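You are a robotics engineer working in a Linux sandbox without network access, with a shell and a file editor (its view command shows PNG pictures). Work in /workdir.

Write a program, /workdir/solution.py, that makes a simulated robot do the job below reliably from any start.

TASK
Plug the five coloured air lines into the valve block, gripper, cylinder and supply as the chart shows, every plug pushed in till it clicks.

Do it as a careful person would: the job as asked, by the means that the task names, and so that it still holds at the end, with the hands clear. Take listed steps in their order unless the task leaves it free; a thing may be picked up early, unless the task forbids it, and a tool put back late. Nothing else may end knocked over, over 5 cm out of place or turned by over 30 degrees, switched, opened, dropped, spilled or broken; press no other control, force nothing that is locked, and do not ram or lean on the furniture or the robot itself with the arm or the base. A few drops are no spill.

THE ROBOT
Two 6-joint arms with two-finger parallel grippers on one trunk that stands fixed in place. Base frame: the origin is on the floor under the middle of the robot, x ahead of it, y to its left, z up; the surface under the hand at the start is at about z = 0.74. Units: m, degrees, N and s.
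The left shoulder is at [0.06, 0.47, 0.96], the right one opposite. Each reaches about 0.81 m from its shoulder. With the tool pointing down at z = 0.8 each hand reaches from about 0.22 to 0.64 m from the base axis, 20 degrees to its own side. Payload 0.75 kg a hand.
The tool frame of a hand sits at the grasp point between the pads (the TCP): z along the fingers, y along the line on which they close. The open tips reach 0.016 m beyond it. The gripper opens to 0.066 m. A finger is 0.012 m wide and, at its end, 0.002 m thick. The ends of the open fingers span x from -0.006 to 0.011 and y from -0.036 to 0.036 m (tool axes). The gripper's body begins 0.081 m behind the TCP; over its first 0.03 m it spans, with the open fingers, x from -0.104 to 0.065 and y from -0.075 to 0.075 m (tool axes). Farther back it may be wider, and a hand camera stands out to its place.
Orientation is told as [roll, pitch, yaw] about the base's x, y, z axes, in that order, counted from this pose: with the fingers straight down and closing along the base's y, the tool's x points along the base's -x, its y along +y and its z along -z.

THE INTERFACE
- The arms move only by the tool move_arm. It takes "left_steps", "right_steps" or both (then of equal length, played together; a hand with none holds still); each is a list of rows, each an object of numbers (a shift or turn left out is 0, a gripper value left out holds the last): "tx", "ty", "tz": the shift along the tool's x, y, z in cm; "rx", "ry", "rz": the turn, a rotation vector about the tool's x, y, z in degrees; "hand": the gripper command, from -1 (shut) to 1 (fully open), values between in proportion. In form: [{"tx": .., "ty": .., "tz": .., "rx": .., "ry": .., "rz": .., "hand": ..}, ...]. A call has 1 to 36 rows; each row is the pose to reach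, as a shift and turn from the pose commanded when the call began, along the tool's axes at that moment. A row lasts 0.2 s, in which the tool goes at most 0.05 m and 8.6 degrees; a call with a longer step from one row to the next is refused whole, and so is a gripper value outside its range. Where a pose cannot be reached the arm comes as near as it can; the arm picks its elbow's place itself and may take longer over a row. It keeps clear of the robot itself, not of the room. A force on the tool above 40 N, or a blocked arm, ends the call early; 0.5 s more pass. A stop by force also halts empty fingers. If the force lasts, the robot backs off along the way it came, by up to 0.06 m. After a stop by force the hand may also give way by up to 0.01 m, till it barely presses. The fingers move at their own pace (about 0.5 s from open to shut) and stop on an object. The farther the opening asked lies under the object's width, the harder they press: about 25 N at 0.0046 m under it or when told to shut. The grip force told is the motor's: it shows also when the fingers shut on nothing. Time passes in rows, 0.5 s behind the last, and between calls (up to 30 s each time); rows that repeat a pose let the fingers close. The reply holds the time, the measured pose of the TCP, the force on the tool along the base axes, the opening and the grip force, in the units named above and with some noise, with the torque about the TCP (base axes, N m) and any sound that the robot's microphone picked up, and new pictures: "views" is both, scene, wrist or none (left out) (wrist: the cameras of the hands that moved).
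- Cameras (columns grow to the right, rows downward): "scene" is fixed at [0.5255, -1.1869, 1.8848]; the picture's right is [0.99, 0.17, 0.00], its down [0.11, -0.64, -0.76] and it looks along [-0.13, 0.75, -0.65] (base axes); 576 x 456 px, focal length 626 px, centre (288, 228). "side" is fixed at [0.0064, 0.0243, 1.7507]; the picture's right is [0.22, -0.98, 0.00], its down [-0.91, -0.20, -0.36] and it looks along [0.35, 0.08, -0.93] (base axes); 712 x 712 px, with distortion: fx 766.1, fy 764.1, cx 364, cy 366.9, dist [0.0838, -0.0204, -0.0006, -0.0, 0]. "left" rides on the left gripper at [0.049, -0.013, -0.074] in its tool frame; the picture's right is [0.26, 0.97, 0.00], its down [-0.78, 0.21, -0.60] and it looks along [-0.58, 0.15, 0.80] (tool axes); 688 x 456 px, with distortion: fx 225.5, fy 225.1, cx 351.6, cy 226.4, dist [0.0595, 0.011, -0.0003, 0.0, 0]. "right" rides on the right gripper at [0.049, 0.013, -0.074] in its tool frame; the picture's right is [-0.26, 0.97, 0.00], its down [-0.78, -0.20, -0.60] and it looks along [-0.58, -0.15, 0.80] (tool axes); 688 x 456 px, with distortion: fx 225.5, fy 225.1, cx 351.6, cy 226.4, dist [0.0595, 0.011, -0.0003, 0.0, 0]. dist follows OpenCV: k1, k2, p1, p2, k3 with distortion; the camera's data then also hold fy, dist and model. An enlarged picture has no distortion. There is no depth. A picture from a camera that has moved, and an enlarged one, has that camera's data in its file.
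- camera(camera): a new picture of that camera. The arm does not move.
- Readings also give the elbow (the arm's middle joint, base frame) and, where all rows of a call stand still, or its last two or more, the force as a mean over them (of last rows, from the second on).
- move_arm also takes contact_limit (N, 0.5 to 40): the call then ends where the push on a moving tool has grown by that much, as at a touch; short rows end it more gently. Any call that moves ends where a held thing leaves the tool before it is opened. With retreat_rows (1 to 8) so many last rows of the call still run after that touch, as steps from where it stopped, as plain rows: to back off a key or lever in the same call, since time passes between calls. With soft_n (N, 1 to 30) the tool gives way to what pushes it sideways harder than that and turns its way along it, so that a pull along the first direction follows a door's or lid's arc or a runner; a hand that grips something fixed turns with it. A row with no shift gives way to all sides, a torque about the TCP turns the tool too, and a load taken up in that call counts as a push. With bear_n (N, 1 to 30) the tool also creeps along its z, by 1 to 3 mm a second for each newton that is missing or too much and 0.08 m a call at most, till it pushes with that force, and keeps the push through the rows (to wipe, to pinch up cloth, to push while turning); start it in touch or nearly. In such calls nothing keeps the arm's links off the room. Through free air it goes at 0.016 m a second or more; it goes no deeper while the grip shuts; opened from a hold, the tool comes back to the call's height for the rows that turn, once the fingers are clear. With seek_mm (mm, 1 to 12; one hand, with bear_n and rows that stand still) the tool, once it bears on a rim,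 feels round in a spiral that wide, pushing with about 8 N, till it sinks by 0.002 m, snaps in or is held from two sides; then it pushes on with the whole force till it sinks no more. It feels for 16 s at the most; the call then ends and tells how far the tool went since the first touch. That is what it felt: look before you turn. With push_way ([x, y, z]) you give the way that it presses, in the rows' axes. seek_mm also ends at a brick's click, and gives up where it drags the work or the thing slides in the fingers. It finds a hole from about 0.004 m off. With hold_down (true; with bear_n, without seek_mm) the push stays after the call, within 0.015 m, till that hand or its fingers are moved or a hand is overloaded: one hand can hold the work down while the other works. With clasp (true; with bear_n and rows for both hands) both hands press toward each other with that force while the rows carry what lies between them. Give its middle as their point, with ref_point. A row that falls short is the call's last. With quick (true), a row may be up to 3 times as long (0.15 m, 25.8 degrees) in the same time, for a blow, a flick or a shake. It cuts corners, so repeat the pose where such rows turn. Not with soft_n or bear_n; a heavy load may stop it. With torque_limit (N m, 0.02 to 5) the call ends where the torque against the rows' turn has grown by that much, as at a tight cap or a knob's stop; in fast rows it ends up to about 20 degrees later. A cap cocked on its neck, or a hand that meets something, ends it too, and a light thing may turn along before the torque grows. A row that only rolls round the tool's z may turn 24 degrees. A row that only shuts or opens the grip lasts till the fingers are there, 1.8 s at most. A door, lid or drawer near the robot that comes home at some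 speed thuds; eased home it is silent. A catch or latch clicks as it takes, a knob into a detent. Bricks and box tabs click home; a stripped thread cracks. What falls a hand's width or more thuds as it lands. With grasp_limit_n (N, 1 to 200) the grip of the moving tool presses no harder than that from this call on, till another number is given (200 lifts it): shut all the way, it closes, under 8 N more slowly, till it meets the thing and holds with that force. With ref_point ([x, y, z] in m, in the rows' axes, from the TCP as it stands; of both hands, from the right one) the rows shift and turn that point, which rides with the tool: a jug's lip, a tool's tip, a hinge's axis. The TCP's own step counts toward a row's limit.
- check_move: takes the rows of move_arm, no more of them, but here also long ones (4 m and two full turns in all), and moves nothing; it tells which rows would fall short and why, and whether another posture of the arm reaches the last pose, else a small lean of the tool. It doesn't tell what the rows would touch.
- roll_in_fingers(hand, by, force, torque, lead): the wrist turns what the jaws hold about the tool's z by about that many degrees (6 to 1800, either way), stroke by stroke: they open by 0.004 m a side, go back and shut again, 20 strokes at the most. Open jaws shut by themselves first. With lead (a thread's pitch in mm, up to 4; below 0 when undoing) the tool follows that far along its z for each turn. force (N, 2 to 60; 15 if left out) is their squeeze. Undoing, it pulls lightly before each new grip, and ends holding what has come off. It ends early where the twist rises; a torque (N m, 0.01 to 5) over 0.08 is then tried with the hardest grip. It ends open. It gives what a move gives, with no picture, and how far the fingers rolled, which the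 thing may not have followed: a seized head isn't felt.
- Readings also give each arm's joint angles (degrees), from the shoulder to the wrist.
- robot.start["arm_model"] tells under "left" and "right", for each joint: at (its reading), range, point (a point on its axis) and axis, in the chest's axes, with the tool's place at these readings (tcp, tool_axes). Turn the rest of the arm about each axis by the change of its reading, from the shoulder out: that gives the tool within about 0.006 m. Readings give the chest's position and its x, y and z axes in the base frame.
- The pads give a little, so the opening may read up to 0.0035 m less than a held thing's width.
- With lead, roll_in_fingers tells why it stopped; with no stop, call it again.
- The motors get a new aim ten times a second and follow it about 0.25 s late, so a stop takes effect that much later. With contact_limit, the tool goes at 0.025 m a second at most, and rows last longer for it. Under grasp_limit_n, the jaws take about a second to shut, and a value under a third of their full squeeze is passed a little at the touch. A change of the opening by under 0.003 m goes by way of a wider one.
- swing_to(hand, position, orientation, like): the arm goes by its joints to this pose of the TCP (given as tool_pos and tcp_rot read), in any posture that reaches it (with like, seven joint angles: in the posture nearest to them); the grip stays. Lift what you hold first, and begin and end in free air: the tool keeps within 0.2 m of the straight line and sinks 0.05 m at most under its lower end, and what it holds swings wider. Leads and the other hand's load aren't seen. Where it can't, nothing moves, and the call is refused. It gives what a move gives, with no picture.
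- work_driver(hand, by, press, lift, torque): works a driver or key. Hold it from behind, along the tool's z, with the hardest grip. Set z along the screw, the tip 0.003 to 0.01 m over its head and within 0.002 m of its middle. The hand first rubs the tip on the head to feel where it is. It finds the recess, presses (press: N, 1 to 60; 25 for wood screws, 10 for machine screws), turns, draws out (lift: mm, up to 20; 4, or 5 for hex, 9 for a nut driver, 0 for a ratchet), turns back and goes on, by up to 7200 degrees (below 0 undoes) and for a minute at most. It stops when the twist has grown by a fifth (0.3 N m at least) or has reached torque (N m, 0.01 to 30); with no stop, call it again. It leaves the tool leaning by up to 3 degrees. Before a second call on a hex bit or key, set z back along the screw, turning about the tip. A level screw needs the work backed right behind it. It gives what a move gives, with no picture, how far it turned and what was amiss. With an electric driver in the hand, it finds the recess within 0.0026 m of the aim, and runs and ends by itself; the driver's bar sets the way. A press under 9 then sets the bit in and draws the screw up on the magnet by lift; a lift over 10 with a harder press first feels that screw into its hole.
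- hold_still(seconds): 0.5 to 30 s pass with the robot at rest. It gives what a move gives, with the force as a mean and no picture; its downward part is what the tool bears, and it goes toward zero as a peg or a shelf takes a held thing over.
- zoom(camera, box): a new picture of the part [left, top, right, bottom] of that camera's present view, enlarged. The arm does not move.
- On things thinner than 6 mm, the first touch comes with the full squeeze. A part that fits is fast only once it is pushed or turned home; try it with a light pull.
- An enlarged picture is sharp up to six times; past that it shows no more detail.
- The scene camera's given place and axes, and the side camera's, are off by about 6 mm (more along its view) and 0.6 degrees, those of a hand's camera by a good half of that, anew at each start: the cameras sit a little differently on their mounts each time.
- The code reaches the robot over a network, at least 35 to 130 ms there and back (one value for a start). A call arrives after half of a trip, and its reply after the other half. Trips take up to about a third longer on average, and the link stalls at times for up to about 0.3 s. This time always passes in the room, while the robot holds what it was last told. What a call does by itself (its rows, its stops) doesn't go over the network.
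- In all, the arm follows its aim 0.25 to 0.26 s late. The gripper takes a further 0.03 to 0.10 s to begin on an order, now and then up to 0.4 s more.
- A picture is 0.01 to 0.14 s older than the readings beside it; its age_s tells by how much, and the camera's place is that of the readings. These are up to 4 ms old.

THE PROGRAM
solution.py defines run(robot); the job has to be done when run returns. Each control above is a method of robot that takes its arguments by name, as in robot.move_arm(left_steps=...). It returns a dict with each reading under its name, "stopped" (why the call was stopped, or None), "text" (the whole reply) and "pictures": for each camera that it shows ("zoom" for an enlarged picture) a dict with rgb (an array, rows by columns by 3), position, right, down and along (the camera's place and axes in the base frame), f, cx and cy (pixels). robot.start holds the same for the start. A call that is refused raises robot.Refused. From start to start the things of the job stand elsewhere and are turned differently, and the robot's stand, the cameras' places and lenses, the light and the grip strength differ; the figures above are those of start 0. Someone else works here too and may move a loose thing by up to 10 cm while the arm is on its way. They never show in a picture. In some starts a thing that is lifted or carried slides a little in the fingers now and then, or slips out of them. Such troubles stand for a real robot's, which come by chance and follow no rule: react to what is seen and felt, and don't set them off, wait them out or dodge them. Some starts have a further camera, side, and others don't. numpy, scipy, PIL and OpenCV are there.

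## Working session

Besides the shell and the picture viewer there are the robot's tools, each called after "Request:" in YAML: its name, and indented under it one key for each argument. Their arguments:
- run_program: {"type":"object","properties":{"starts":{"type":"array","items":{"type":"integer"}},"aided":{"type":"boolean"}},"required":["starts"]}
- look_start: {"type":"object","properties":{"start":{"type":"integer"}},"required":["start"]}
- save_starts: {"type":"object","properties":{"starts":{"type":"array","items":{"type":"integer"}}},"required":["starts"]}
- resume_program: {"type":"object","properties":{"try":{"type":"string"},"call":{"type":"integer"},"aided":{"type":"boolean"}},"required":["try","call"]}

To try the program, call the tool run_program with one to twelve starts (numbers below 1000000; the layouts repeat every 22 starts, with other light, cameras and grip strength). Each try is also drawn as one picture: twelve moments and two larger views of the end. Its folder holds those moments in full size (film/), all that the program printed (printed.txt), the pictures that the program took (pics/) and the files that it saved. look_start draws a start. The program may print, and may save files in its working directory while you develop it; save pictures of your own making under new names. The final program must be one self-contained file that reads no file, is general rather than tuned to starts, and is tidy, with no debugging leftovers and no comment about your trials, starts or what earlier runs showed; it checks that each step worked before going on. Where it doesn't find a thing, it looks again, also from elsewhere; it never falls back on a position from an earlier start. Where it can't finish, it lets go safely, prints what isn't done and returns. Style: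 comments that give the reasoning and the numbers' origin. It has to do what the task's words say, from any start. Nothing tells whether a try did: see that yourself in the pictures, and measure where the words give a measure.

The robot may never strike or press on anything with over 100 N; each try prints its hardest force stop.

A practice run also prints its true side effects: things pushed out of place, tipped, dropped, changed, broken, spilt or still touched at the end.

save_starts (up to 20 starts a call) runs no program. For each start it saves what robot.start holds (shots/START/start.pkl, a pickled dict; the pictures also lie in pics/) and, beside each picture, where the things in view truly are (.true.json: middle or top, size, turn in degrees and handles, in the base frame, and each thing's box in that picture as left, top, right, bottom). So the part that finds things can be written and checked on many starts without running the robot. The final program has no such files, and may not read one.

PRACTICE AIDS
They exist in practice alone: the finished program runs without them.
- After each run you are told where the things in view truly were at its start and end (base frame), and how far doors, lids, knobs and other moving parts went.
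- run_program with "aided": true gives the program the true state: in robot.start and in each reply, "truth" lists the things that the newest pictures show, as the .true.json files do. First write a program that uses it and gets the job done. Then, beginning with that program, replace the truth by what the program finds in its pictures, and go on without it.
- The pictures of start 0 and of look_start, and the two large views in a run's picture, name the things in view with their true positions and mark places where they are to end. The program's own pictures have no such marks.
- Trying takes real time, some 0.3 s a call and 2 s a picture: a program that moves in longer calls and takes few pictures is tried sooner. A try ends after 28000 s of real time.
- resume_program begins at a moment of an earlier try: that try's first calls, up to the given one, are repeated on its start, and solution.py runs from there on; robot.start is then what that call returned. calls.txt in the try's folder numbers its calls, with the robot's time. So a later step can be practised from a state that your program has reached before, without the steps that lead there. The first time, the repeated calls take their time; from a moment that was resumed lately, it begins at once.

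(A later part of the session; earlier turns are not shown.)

View /workdir/v/a.png

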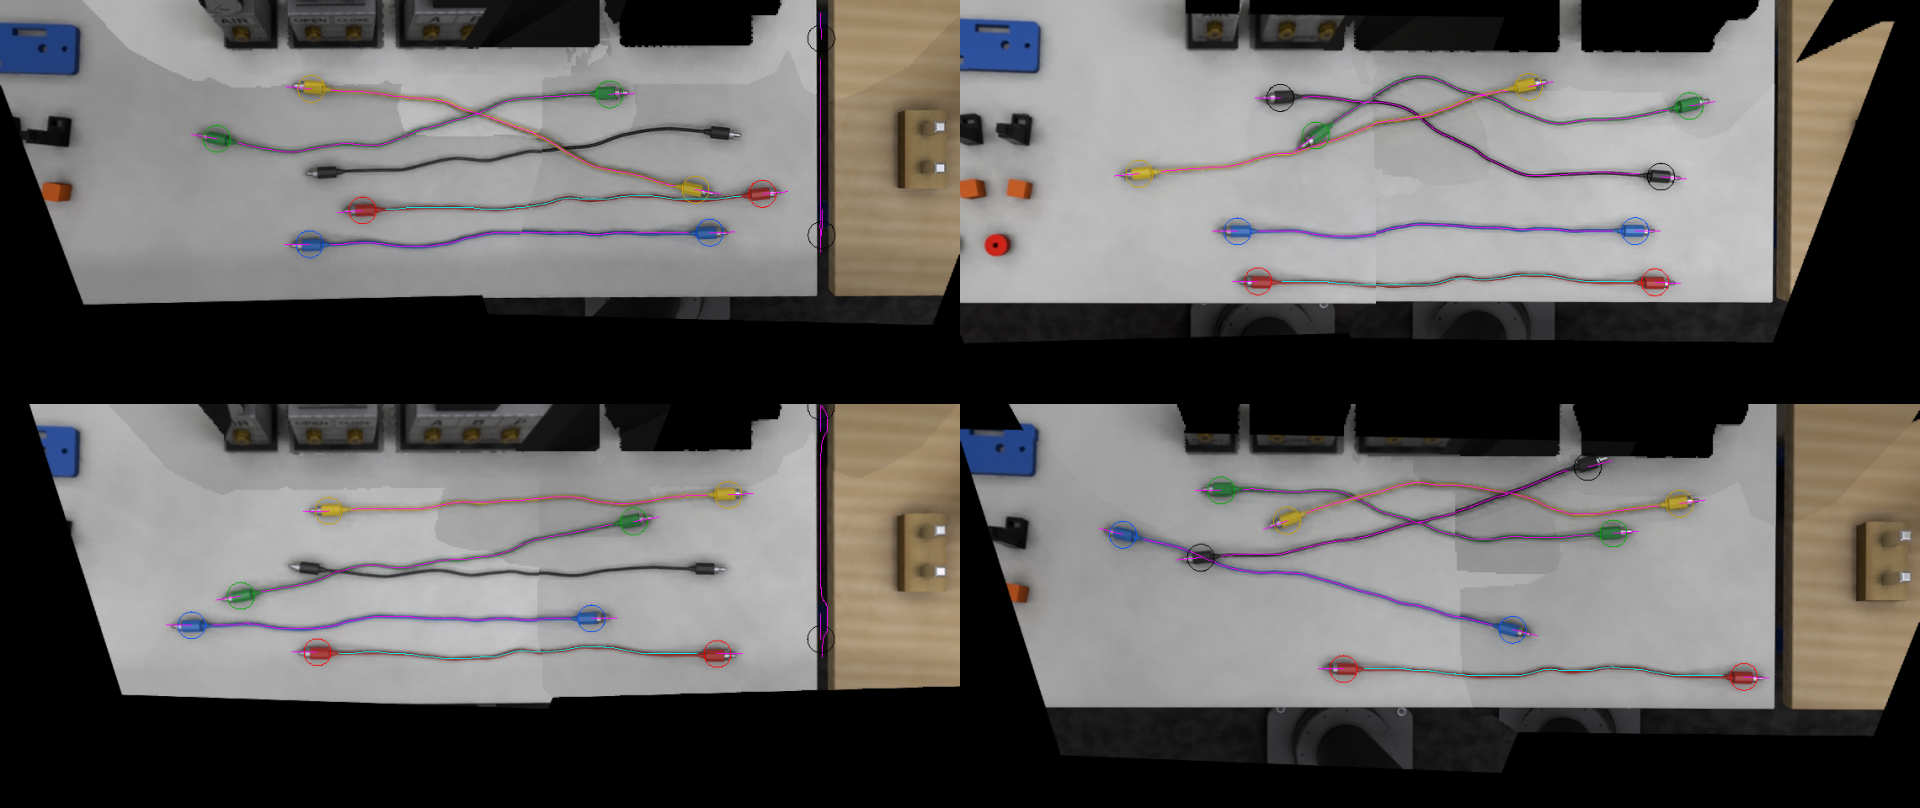

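```bash
cd /workdir && ls -la . src dev && wc -l src/*.py
```

```text
.:
total 48
drwxr-xr-x  9 agent agent 4096 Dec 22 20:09 .
drwxr-xr-x 22 root  root  4096 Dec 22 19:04 ..
-rw-r--r--  1 agent agent   37 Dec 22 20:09 .gitignore
drwxr-xr-x  3 agent agent 4096 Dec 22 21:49 dev
drwxr-xr-x  2 agent agent 4096 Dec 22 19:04 pics
drwxr-xr-x 18 agent agent 4096 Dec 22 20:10 runs
drwxr-xr-x 42 agent agent 4096 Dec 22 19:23 shots
-rw-r--r--  1 agent agent 2767 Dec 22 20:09 solution.py
drwxr-xr-x  2 agent agent 4096 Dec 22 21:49 src
drwxr-xr-x  3 agent agent 4096 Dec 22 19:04 start0
drwxr-xr-x  2 agent agent 4096 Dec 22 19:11 v

dev:
total 132
drwxr-xr-x 3 agent agent 4096 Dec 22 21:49 .
drwxr-xr-x 9 agent agent 4096 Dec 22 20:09 ..
drwxr-xr-x 2 agent agent 4096 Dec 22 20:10 __pycache__
-rw-r--r-- 1 agent agent 3951 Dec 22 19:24 ba0.py
-rw-r--r-- 1 agent agent 2668 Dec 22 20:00 ba1.py
-rw-r--r-- 1 agent agent 4146 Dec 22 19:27 base.py
-rw-r--r-- 1 agent agent 1260 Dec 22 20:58 c1.py
-rw-r--r-- 1 agent agent 1300 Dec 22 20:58 c2.py
-rw-r--r-- 1 agent agent 1235 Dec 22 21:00 h1.py
-rw-r--r-- 1 agent agent  466 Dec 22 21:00 h2.py
-rw-r--r-- 1 agent agent 1666 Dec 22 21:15 k1.py
-rw-r--r-- 1 agent agent 2566 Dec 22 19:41 kin.py
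-rw-r--r-- 1 agent agent 3146 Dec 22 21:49 lib.py
-rw-r--r-- 1 agent agent 1153 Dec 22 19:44 logger.py
-rw-r--r-- 1 agent agent 1264 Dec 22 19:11 m2.py
-rw-r--r-- 1 agent agent  627 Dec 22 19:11 m3.py
-rw-r--r-- 1 agent agent  659 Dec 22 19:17 mo.py
-rw-r--r-- 1 agent agent  679 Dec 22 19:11 mont.py
-rw-r--r-- 1 agent agent  245 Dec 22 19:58 p1.py
-rw-r--r-- 1 agent agent  751 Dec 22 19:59 p2.py
-rw-r--r-- 1 agent agent 1260 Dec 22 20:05 p3.py
-rw-r--r-- 1 agent agent  971 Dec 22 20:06 p4.py
-rw-r--r-- 1 agent agent 2211 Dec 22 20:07 p5.py
-rw-r--r-- 1 agent agent  506 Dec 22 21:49 s1.py
-rw-r--r-- 1 agent agent 1263 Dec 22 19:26 t1.py
-rw-r--r-- 1 agent agent  851 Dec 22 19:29 t2.py
-rw-r--r-- 1 agent agent  642 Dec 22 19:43 t3.py
-rw-r--r-- 1 agent agent 1395 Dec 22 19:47 t4.py
-rw-r--r-- 1 agent agent 1202 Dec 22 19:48 t5.py
-rw-r--r-- 1 agent agent  589 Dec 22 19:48 t6.py
-rw-r--r-- 1 agent agent 1084 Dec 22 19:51 t7.py
-rw-r--r-- 1 agent agent 1091 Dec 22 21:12 u1.py

src:
total 68
drwxr-xr-x 2 agent agent 4096 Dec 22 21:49 .
drwxr-xr-x 9 agent agent 4096 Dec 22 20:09 ..
-rw-r--r-- 1 agent agent  252 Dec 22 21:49 00_head.py
-rw-r--r-- 1 agent agent  645 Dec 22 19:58 05_job.py
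-rw-r--r-- 1 agent agent 3212 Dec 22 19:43 10_arm.py
-rw-r--r-- 1 agent agent 6156 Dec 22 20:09 20_view.py
-rw-r--r-- 1 agent agent 9275 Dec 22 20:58 25_hand.py
-rw-r--r-- 1 agent agent 4514 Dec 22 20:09 30_ports.py
-rw-r--r-- 1 agent agent 2509 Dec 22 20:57 35_calibrate.py
-rw-r--r-- 1 agent agent 3700 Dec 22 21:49 40_plugs.py
-rw-r--r-- 1 agent agent 3402 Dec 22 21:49 45_room.py
-rw-r--r-- 1 agent agent 5814 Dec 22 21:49 50_scene.py
   12 src/00_head.py
   12 src/05_job.py
   83 src/10_arm.py
  114 src/20_view.py
  181 src/25_hand.py
   83 src/30_ports.py
   54 src/35_calibrate.py
   67 src/40_plugs.py
   63 src/45_room.py
   96 src/50_scene.py
  765 total
```

```bash
cd /workdir && cat src/00_head.py src/05_job.py src/10_arm.py src/20_view.py
```

```text
import copy
import functools
import itertools
import math

import cv2
import numpy as np
from scipy import ndimage, sparse
from scipy.optimize import least_squares
from scipy.sparse.csgraph import dijkstra
from scipy.spatial.transform import Rotation


# The ports in the order in which they stand, and in which the chart draws them, from left to
# right, each with its distance (m) along the row from the first; measured on the units.
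PORTS = {"AIR": 0.0, "OPEN": 0.0786, "CLOSE": 0.1226, "A": 0.2076, "B": 0.2496, "P": 0.2916,
         "C": 0.3336, "D": 0.3756, "PUSH": 0.4866, "PULL": 0.5466}
ALONG = np.array(list(PORTS.values()))
# The chart's five lines.
LINES = {"yellow": ("AIR", "P"), "green": ("OPEN", "B"), "blue": ("CLOSE", "A"),
         "red": ("C", "PULL"), "black": ("D", "PUSH")}
TABLE = 0.740
PORT_Z = TABLE + 0.040
LYING_Z = TABLE + 0.007     # a plug is 14 mm across its flats
def rx(a):
    c, s = math.cos(a), math.sin(a)
    return np.array([[1, 0, 0], [0, c, -s], [0, s, c]])


def ry(a):
    c, s = math.cos(a), math.sin(a)
    return np.array([[c, 0, s], [0, 1, 0], [-s, 0, c]])


def rz(a):
    c, s = math.cos(a), math.sin(a)
    return np.array([[c, -s, 0], [s, c, 0], [0, 0, 1]])


def turn(vector):
    return cv2.Rodrigues(np.asarray(vector, float))[0]


def turn_vector(R):
    return Rotation.from_matrix(R).as_rotvec()


def unit(v):
    v = np.asarray(v, float)
    return v / np.linalg.norm(v, axis=-1, keepdims=True)


def wrap(a):
    return (a + math.pi) % (2 * math.pi) - math.pi


DOWN = np.diag([-1.0, 1.0, -1.0])   # the tool's axes with the fingers straight down


def attitude(yaw, tilt=0.0, lean=0.0):
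    """Tool axes for a plug that points along yaw: the fingers slant toward its tip by tilt,
    and the hand leans about the plug's axis, to the plug's right, by lean (radians)."""
    return rz(yaw) @ rx(lean) @ ry(-tilt) @ DOWN


class Chain:
    """Kinematics of one arm: waist, shoulder, elbow and a wrist whose three axes meet."""

    def __init__(self, model, chest):
        used = [0, 1, 3, 4, 5, 6]    # the third of the seven joints is fixed
        point = np.array(model["point"])[used]
        at = np.radians(model["at"])[used]
        mirror = np.sign(model["axis"][0][2])
        self.sign = np.array([mirror, 1, 1, mirror, 1, mirror])
        self.range = np.radians(model["range"])[used]
        self.shoulder = point[1] + chest
        upper = point[2] - point[1]
        self.upper = np.linalg.norm(upper)
        self.fore = np.linalg.norm(point[4] - point[2])
        self.hand = np.linalg.norm(np.array(model["tcp"]) - point[4])
        out = rz(mirror * at[0]).T @ upper
        self.bend = math.atan2(out[0], out[2]) - at[1]   # the upper arm's slant at reading 0

    def forward(self, q):
        a = q * self.sign
        waist = rz(a[0])
        fore = waist @ ry(a[1] + a[2])
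        R = fore @ rz(a[3]) @ ry(a[4]) @ rz(a[5])
        elbow = self.shoulder + self.upper * (waist @ ry(a[1] + self.bend))[:, 2]
        return elbow + self.fore * fore[:, 2] + self.hand * R[:, 2], R

    def stretch(self, p, R):
        """How far the wrist is from the shoulder, as a share of the straight arm."""
        return np.linalg.norm(p - self.hand * R[:, 2] - self.shoulder) / (self.upper + self.fore)

    def inverse(self, p, R):
        """Elbow-up joints for a pose; out of reach, those of the straight arm."""
        w = p - self.hand * R[:, 2] - self.shoulder
        waist = math.atan2(w[1], w[0])
        d = min(np.linalg.norm(w), self.upper + self.fore - 1e-6)
        inner = math.acos(np.clip((self.upper ** 2 + d * d - self.fore ** 2) / (2 * self.upper * d), -1, 1))
        outer = math.acos(np.clip((self.fore ** 2 + d * d - self.upper ** 2) / (2 * self.fore * d), -1, 1))
        line = math.atan2(math.hypot(w[0], w[1]), w[2])
        shoulder, fore = line - inner - self.bend, line + outer
        M = (rz(waist) @ ry(fore)).T @ R
        return self.sign * [waist, shoulder, fore - shoulder, math.atan2(M[1, 2], M[0, 2]),
                            math.acos(np.clip(M[2, 2], -1, 1)), math.atan2(M[2, 1], -M[2, 0])]

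class View:
    """An enlarged picture (a plain pinhole), white-balanced, with the camera's place and axes."""

    def __init__(self, picture, place=None, axes=None):
        rgb = picture["rgb"].astype(np.float32)
        top, low = rgb.max(2), rgb.min(2)
        grey = (top > 70) & (top < 250) & (low > 0.72 * top)    # table, steel and paper
        if grey.sum() > 500:
            cast = np.median(rgb[grey] / rgb[grey].mean(1, keepdims=True), 0)
            rgb = np.where(top[..., None] < 250, rgb / cast, np.minimum(rgb / np.minimum(cast, 1), 255))
        self.rgb = rgb.astype(np.float32)
        self.f, self.centre = picture["f"], np.array([picture["cx"], picture["cy"]])
        self.place, self.axes = (place, axes) if place is not None else camera_pose(picture)

    def project(self, points):
        local = (points - self.place) @ self.axes
        return self.centre + self.f * local[..., :2] / np.maximum(local[..., 2:], 1e-3)

    def rays(self, pixels):
        flat = (np.asarray(pixels, float) - self.centre) / self.f
        return unit(np.concatenate([flat, np.ones_like(flat[..., :1])], -1) @ self.axes.T)

    def on_level(self, pixels, z):
        rays = self.rays(pixels)
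        return self.place + rays * (z - self.place[2]) / np.minimum(rays[..., 2:], -1e-3)

    def holds(self, pixels, margin=0):
        size = np.array(self.rgb.shape[1::-1]) - 1
        return ((pixels >= margin) & (pixels <= size - margin)).all(-1)


def camera_pose(picture):
    u, _, vt = np.linalg.svd(np.column_stack([picture[k] for k in ("right", "down", "along")]))
    return np.array(picture["position"], float), u @ vt


def sample(image, pixels):
    """The picture's values at pixels of any shape; 0 outside it."""
    flat = np.asarray(pixels, np.float32).reshape(-1, 2)
    count = len(flat)
    flat = np.pad(flat, ((0, -count % 1024), (0, 0))).reshape(-1, 1024, 2)
    values = cv2.remap(image, flat, None, cv2.INTER_LINEAR).reshape(-1, *image.shape[2:])
    return values[:count].reshape(*np.shape(pixels)[:-1], *image.shape[2:])


def ramp(x, zero, one):
    return np.clip((x - zero) / (one - zero), 0, 1)


def hue_near(rgb, hue, width):
    """1 where the hue is within width of the given one, fading out over half as much again."""
    off = np.abs((cv2.cvtColor(rgb, cv2.COLOR_RGB2HSV)[..., 0] - hue + 180) % 360 - 180)
    return ramp(off, 1.5 * width, width)


def saturation(rgb):
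    top = rgb.max(-1)
    return (top - rgb.min(-1)) / (top + 20)    # the 20 keeps the grain of dark parts colourless


def brass(rgb):
    return (hue_near(rgb, 42, 12) * ramp(saturation(rgb), 0.1, 0.7)).astype(np.float32)


def fit_outline(sights, parts, start, doubt, reaches):
    """Fit convex solids to their outlines in pictures.

    sights: (view, image that is 1 on the solids, image that is 0 where they may be hidden);
    parts(x): each solid's corners; start and doubt: x as expected, and how far off it may be;
    reaches: how far from the outline an edge is sought, round by round (m).
    Gives x and the share of the visible outline that lies on an edge."""
    x, share = np.array(start, float), 0.0
    for reach in reaches:
        solids = parts(x)
        nudged = [parts(x + 0.01 * step) for step in np.diag(doubt)]
        slopes, misses, weights, shown = [], [], [], []
        for view, image, seen in sights:
            for k, corners in enumerate(solids):
                pixels = view.project(corners)
                moves = np.stack([view.project(other[k]) - pixels for other in nudged], -1) / 0.01
                pixel = ((corners.mean(0) - view.place) @ view.axes[:, 2]) / view.f    # its size, m
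                a = cv2.convexHull(pixels.astype(np.float32), returnPoints=False)[:, 0]
                b = np.roll(a, -1)
                ends = np.concatenate([[0], np.cumsum(np.linalg.norm(pixels[b] - pixels[a], axis=1))])
                walk = np.linspace(0, ends[-1], int(np.clip(ends[-1] * pixel / 0.0008, 8, 400)), endpoint=False)
                side = np.searchsorted(ends, walk, "right") - 1
                a, b, t = a[side], b[side], ((walk - ends[side]) / np.diff(ends)[side])[:, None]
                points = (1 - t) * pixels[a] + t * pixels[b]
                outward = unit(pixels[b] - pixels[a]) @ [[0, -1], [1, 0]]
                span = np.arange(-int(reach / pixel) - 4, int(reach / pixel) + 5)
                probes = points[:, None] + outward[:, None] * span[:, None]
                clear = view.holds(probes, 1) * (1 if seen is None else sample(seen, probes))
                clear = ndimage.minimum_filter1d(clear, 5) > 0.5
                fall = -5 * ndimage.gaussian_filter1d(sample(image, probes), 1.5, order=1) * clear
                peak = np.clip((fall * np.exp(-0.7 * (span * pixel / reach) ** 2)).argmax(1), 1, len(span) - 2)
                before, top, after = (fall[np.arange(len(peak)), peak + i] for i in (-1, 0, 1))
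                between = np.clip(0.5 * (after - before) / np.maximum(2 * top - before - after, 1e-6), -1, 1)
                slopes.append(np.einsum("ni,nij->nj", outward, (1 - t[..., None]) * moves[a] + t[..., None] * moves[b]) * pixel)
                misses.append((span[peak] + between) * pixel)
                weights.append(ramp(top, 0.15, 0.5))
                shown.append(clear[:, len(span) // 2] * (k == 0))
        slopes, misses, weights, shown = map(np.concatenate, (slopes, misses, weights, shown))
        # Stray edges lose their say as the fit moves off them. Points along an edge err together,
        # so each counts only to 1 mm, though an edge is sharp to a fifth of that.
        step = np.zeros(len(x))
        for scale in (1.0, 0.6, 0.4, 0.25, 0.25):
            left = misses - slopes @ step
            trust = weights / (1 + (left / max(scale * reach, 0.0002)) ** 2) ** 2 / 0.001 ** 2
            step = np.linalg.solve((slopes.T * trust) @ slopes + np.eye(len(x)),
                                   (slopes.T * trust) @ misses - (x - start) / doubt)
        x += step * doubt
        share = (shown * weights * ramp(np.abs(misses - slopes @ step), 0.001, 0.0004)).sum() / max(shown.sum(), 20)
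    return x, share
```

```bash
cd /workdir && cat src/25_hand.py src/30_ports.py src/35_calibrate.py
```

```text
OPEN = 0.066
TIP = np.array([0.004, 0.0, 0.0148])    # the middle of the fingers' ends, in the tool frame


def finger(width, side):
    """Corners of one finger's last 55 mm in the tool frame, as fitted to its outline."""
    corners = np.array([[9.0, -0.3, 14.8], [-0.9, -0.3, 14.8], [9.0, 1.2, 14.8], [-0.9, 1.2, 14.8],
                        [17.0, 5.5, -40.2], [-21.4, 5.5, -40.2], [18.7, 29.0, -40.2], [-21.4, 29.0, -40.2]]) / 1000
    return (corners + [0, width / 2, 0]) * [1, side, 1]


def uncovered(view, solids, margin=0.0008):
    """An image that is 0 where these convex solids, or the margin round them, hide the scene."""
    mask = np.ones(view.rgb.shape[:2], np.float32)
    for corners in solids:
        hull = cv2.convexHull(np.round(view.project(corners)).astype(np.int32))
        cv2.fillConvexPoly(mask, hull, 0)
        cv2.polylines(mask, [hull], True, 0, 1 + int(2 * margin * view.f / 0.09))    # 0.09 m from the lens
    return mask


class Stopped(Exception):
    """A move in what should be free air met something."""


class Arm:
    """One arm with its camera. Poses are true ones: the readings' errors are taken out."""

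    def __init__(self, robot, side):
        self.robot, self.side = robot, side
        self.own = 1 if side == "left" else -1      # toward its own side of the table, along y
        self.chain = Chain(robot.start["arm_model"][side], np.array(robot.start["chest position"]))
        p, R = self.read(robot.start)
        place, axes = camera_pose(robot.start["pictures"][side])
        self.mount = R.T @ (place - p), R.T @ axes  # the camera in the tool frame, as told
        self.true_mount = self.mount                # and as the fingers show it
        self.errors = np.zeros(len(ERROR_SIZES))
        self.aim = self.joints.copy()               # the joints of the commanded pose

    def read(self, reply):
        p = np.array(reply[self.side + "_tool_pos"])
        R = Rotation.from_euler("xyz", reply[self.side + "_tcp_rot"], degrees=True).as_matrix() @ DOWN
        self.joints = self.chain.inverse(p, R)      # finer than the joint angles told
        self.width = reply[self.side + "_width"]
        self.force = np.array(reply[self.side + "_ft_force"])
        return p, R

    def bent(self, joints, errors):
        """How far the links truly are from these joint readings: an offset, and sag under gravity."""
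        a = joints * self.chain.sign
        fore = self.chain.fore * math.sin(a[1] + a[2])
        upper = self.chain.upper * math.sin(a[1] + self.chain.bend)
        down = -(ry(a[1] + a[2]) @ rz(a[3]))[2]
        hand = np.cross(ry(a[4])[:, 2], down)
        load = np.array([0, upper + fore, fore, hand[2], hand[1], 0])
        return (errors[:6] + errors[6:12] * load) * self.chain.sign

    def pose(self, joints=None, errors=None):
        joints = self.joints if joints is None else joints
        errors = self.errors if errors is None else errors
        p, R = self.chain.forward(joints + self.bent(joints, errors))
        return p + R @ errors[15:], R

    def joints_for(self, p, R):
        joints = self.chain.inverse(p - R @ self.errors[15:], R)
        return joints - self.bent(joints, self.errors)

    def camera(self, joints=None, errors=None):
        errors = self.errors if errors is None else errors
        p, R = self.pose(joints, errors)
        twist = R @ turn(errors[12:15])    # about the fingertips, which stay where they were seen
        return p + R @ TIP + twist @ (self.true_mount[0] - TIP), twist @ self.true_mount[1]

    def look(self, box):
        """An enlarged picture; box is as for the left hand's camera, and mirrored for the right."""
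        if self.own < 0:
            middle = self.robot.start["pictures"][self.side]["cx"]
            box = [2 * middle - box[2], box[1], 2 * middle - box[0], box[3]]
        picture = self.robot.zoom(camera=self.side, box=[int(b) for b in box])["pictures"]["zoom"]
        place, axes = camera_pose(picture)
        R = axes @ self.mount[1].T
        self.joints = self.chain.inverse(place - R @ self.mount[0], R)    # the arm creeps a little after a move
        view = View(picture, *self.camera())
        view.joints, view.tool = self.joints, self.pose()
        p, R = view.tool
        view.seen = uncovered(view, [finger(self.width, side) @ R.T + p for side in (1, -1)])
        return view

    def lag(self, joints):
        """How far the command leads each joint when that turns down and when it turns up.

        Friction holds a joint till its command is this far ahead (degrees, from the readings);
        the shoulder also hangs under its command, the more the farther it reaches."""
        p, R = self.chain.forward(joints)
        reach = np.linalg.norm((p - self.chain.hand * R[:, 2] - self.chain.shoulder)[:2])
        return np.radians([-0.17, -2.4 * reach, -0.5, -0.25, -0.33, -0.2]), np.radians([0.17, 0.45, 0.5, 0.25, 0.33, 0.2])

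    def follow(self, path, width=None, may_stop=False, **options):
        """Run through these joint readings, a row each, leading every joint by its friction."""
        path = np.array(path)
        travel = np.abs(np.diff(np.vstack([self.joints, path]), axis=0)).sum(0)
        far = travel > math.radians(1.5)
        lead, last, aims = self.aim - self.joints, self.joints, []
        for joints in path:
            down, up = self.lag(joints)
            way = np.where(np.abs(joints - last) > math.radians(0.03), np.sign(joints - last), 0)
            # On a short way a joint that has needed more lead than that keeps it.
            lead = np.where(way > 0, np.where(far, up, np.maximum(lead, up)),
                            np.where(way < 0, np.where(far, down, np.minimum(lead, down)), lead))
            last = np.where(way != 0, joints, last)
            aims.append(joints + lead)
        reply = self.command(aims, width, **options)
        if reply["stopped"] and not may_stop:
            raise Stopped(reply["stopped"])
        # The commanded pose is never told, so long moves pull its estimate toward the known lag.
        if not reply["stopped"]:
            self.aim += 0.4 * far * (self.joints + lead - self.aim)
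        return reply

    def command(self, aims, width=None, **options):
        """Send the commanded joints as rows, split where a row would be over 50 mm or 8.6 degrees."""
        poses, last = [], self.aim
        for aim in aims:
            (p0, R0), (p1, R1) = self.chain.forward(last), self.chain.forward(aim)
            count = int(max(np.linalg.norm(p1 - p0) / 0.045, np.linalg.norm(turn_vector(R0.T @ R1)) / math.radians(7.8))) + 1
            poses += list(np.linspace(last, aim, count + 1)[1:])
            last = aim
        heard = []
        for first in range(0, len(poses), 36):
            p0, R0 = self.chain.forward(self.aim)
            rows = []
            for self.aim in poses[first:first + 36]:
                p, R = self.chain.forward(self.aim)
                step = [*(100 * (p - p0) @ R0), *np.degrees(turn_vector(R0.T @ R))]
                rows.append(dict(zip(("tx", "ty", "tz", "rx", "ry", "rz"), map(float, step))))
                if width is not None:
                    rows[-1]["hand"] = float(np.clip(2 * width / OPEN - 1, -1, 1))
            reply = self.robot.move_arm(**{self.side + "_steps": rows}, **options)
            self.read(reply)
            heard.append(reply.get("heard", ""))
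            if "now the measured one" in reply["text"]:
                self.aim = self.joints.copy()
            if reply["stopped"]:
                break
        return {"stopped": reply["stopped"], "heard": " ".join(heard)}

    def swing(self, p, R, **options):
        """By the joints, which keeps within reach all the way; both ends must be high and clear."""
        goal = self.joints_for(p, R)
        return self.follow(self.joints + eased(self.rows_to(p, R, 0.04))[:, None] * (goal - self.joints), **options)

    def rows_to(self, p, R, step):
        p0, R0 = self.pose()
        return int(max(np.linalg.norm(p - p0) / step, np.linalg.norm(turn_vector(R0.T @ R)) / math.radians(7))) + 1

    def slide(self, p, R, step=0.02, **options):
        """In a straight line."""
        p0, R0 = self.pose()
        twist = turn_vector(R0.T @ R)
        return self.follow([self.joints_for(p0 + t * (p - p0), R0 @ turn(t * twist))
                            for t in eased(self.rows_to(p, R, step))], **options)

    def settle(self, p, R, within=0.0008, **options):
        """Slide to a pose and make up for what the arm falls short; gives the distance left."""
        for _ in range(4):
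            self.slide(p, R, **options)
            left = np.linalg.norm(self.pose()[0] - p)
            if left < within:
                break
        return left


def eased(count):
    """Shares of the way for so many rows, the last split in two so that the arm arrives gently."""
    return np.append(np.arange(1, count), [count - 0.3, count]) / count


# What the readings may be off by: six joint offsets, six sags per unit of load and the camera's
# three turns on its mount (radians), and the fingers' place on the wrist (m).
ERROR_SIZES = np.append(np.radians([0.6, 0.5, 0.5, 2.5, 2.5, 2.5, 1e-3, 1.2, 1.2, 0.4, 0.4, 1e-3, 0.4, 0.4, 0.1]), [0.001] * 3)

G = [0.008, 0.0088, 0.004, 0.0095, 0.0038, 0.0008]
def circle(radius, count):
    angle = 2 * math.pi * np.arange(count) / count
    return radius * np.column_stack([np.sin(angle), np.cos(angle)])


def port_near(view, image, guess, reach, seen=None):
    """The port nearest to a point: the pixel of its bore and how well it fits (0 to 1).

    The picture is laid onto the plane of the mouth and compared with the port's outline from
    that side. Parts that the fingers or the plug hide (seen is 0) don't count."""
    step, size = 0.00025, 84
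    ray = guess - view.place
    drift = -ray[1:] / ray[0]    # how a point behind the mouth shifts in the mouth's plane
    corners = np.vstack([circle(r, n) + drift * depth for r, n, depth in ((G[0]-G[5], 24, 0), (G[0], 24, G[5]), (G[1], 6, G[2]), (G[1], 6, G[3]))])
    middle = np.round((corners.min(0) + corners.max(0)) / 2 / step) * step
    shape = np.zeros((2 * size + 1, 2 * size + 1), np.uint8)
    dots = lambda points: np.round(((points - middle) / step + size) * 16).astype(np.int32)
    cv2.fillConvexPoly(shape, cv2.convexHull(dots(corners)), 255, cv2.LINE_AA, 4)
    cv2.fillConvexPoly(shape, dots(circle(G[4], 24)), 0, cv2.LINE_AA, 4)
    blur = 0.9 * np.linalg.norm(ray) / view.f / step
    shape = cv2.GaussianBlur(shape.astype(np.float32) / 255, (0, 0), blur, sigmaY=blur / unit(ray)[0])
    window = cv2.dilate((shape > 0.3).astype(np.uint8), np.ones((5, 5)), iterations=7).astype(np.float32)

    half = size + int(reach / step)
    dy, dz = np.meshgrid(*[np.arange(-half, half + 1) * step] * 2)
    pixels = view.project(guess + np.stack([0 * dy, dy + middle[0], dz + middle[1]], -1))
    weight = view.holds(pixels).astype(np.float32) * (1 if seen is None else sample(seen, pixels))
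    patch = sample(image, pixels)
    total = lambda a, b: cv2.matchTemplate(a * weight, b * window, cv2.TM_CCORR)
    n = total(1, 1) + 1
    a, b = total(patch, 1) / n, total(1, shape) / n
    spread = (total(patch ** 2, 1) / n - a * a + 0.003) * (total(1, shape ** 2) / n - b * b + 0.003)
    score = (total(patch, shape) / n - a * b) / np.sqrt(spread)
    score *= ramp(total(1, shape) / shape.sum(), 0.1, 0.4 if seen is not None else 1.0)
    row, column = np.unravel_index(score.argmax(), score.shape)
    shift = (np.array([0, column, row]) - [0, half - size, half - size]) * step
    return view.project(guess + shift), float(score.max())


def find_bores(view, least=0.88):
    """The pixels of the bores of all ports that are in plain view."""
    image = brass(view.rgb)
    count, _, stats, middles = cv2.connectedComponentsWithStats((image > 0.5).astype(np.uint8))
    found = []
    for blob in range(1, count):
        guess = view.on_level(middles[blob], PORT_Z)
        ray = guess - view.place
        slant = (unit(ray) @ view.axes[:, 2]) ** 3
        area = stats[blob, cv2.CC_STAT_AREA] * slant * (np.linalg.norm(ray) / view.f) ** 2
        # A whole port shows some 280 square mm; seen from over 68 degrees off, its bore is lost.
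        if 110e-6 < area < 350e-6 and unit(ray)[0] > 0.37:
            pixel, fit = port_near(view, image, guess - [0.005, 0, 0], 0.004)
            if fit > least:
                found.append((*pixel,fit,area*1e6))
    return np.array(found).reshape(-1, 4)


def name_bores(points):
    """Tell the ports apart by their spacing: {index of the port: index of the point}.

    A camera that is tilted 6 degrees from its reading stretches the row by up to 15 % and
    unevenly, so each pair of points is tried as each pair of ports, with several such warps."""
    best, best_score = {}, 0
    order = np.argsort(-points[:, 1])
    for i, j in itertools.combinations(order, 2):
        span = points[j] - points[i]
        length = np.linalg.norm(span)
        if abs(span[0]) > 0.3 * length:
            continue
        for a, b in itertools.combinations(range(len(ALONG)), 2):
            if not 0.85 < length / (ALONG[b] - ALONG[a]) < 1.15:
                continue
            for warp in (-0.3, -0.15, 0, 0.15, 0.3):
                along = (ALONG - ALONG[a]) / (1 + warp * (ALONG - ALONG[a]))
                places = points[i] + np.outer(along / along[b], span)
                apart = np.linalg.norm(places[:, None] - points, axis=2)
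                score = ramp(apart.min(1), 0.007, 0.0).sum()
                if score > best_score:
                    best_score = score
                    best = {k: int(apart[k].argmin()) for k in range(len(ALONG)) if apart[k].min() < 0.005}
    return best

class Row:
    """Where the row of ports stands: its first mouth, and the way (yaw) that plugs go in."""

    def __init__(self, x, y, yaw):
        self.state = np.array([x, y, yaw])
        self.yaw, self.axes = yaw, rz(yaw)
        self.origin = np.array([x, y, TABLE])
        self.mouths = self.world(np.column_stack([0 * ALONG, -ALONG, 0 * ALONG + PORT_Z - TABLE]))

    def world(self, points):
        return self.origin + points @ self.axes.T

    def local(self, points):
        return (points - self.origin) @ self.axes

    def mouth(self, port):
        return self.mouths[list(PORTS).index(port)]


def find_fingers(arm, views):
    """Place the camera on the hand by the open fingers: they alone are dark in every picture."""
    light = np.max([v.rgb.max(2) / np.percentile(v.rgb.max(2), 80) for v in views], 0)
    view = copy.copy(views[0])
    view.place, view.axes = arm.mount
    fingers = lambda x: [(finger(OPEN, side) - TIP - x[:3]) @ turn(x[3:]) + TIP for side in (-arm.own, arm.own)]
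    x, share = fit_outline([(view, ramp(light, 0.9, 0.3).astype(np.float32), None)], fingers, np.zeros(6),
                           np.array([0.004] * 3 + [0.01] * 3), (0.012, 0.008, 0.004, 0.002, 0.001, 0.001))
    if share > 0.6:
        arm.true_mount = TIP + x[:3] + turn(x[3:]) @ (arm.mount[0] - TIP), turn(x[3:]) @ arm.mount[1]
        arm.dbg = x
    return share


def adjust(row, sightings):
    """The row and the arms' errors that best explain {arm: [(view, ports, pixels), ...]}."""
    arms, size = list(sightings), len(ERROR_SIZES)
    scale = np.concatenate([[1, 1, 0.05]] + [ERROR_SIZES] * len(arms))

    def misses(x):
        mouths, out = Row(*x[:3]).mouths, []
        for arm, errors in zip(arms, x[3:].reshape(-1, size)):
            for view, ports, pixels in sightings[arm]:
                place, axes = arm.camera(view.joints, errors)
                local = (mouths[ports] - place) @ axes
                off = local[:, :2] - local[:, 2:] * (pixels - view.centre) / view.f
                out.append((off * unit(local)[:, 2:]).ravel() / 0.0004)    # a sighting is good to 0.4 mm
        return np.concatenate(out + [x[2:] / scale[2:]])

    start = np.concatenate([row.state] + [arm.errors for arm in arms])
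    fit = least_squares(misses, start, x_scale=scale, loss="soft_l1", f_scale=2.0)
    for arm, errors in zip(arms, fit.x[3:].reshape(-1, size)):
        arm.errors = errors
    return Row(*fit.x[:3]), 0.0004 * np.sqrt(np.mean(fit.fun[:2 - len(start)] ** 2))
```

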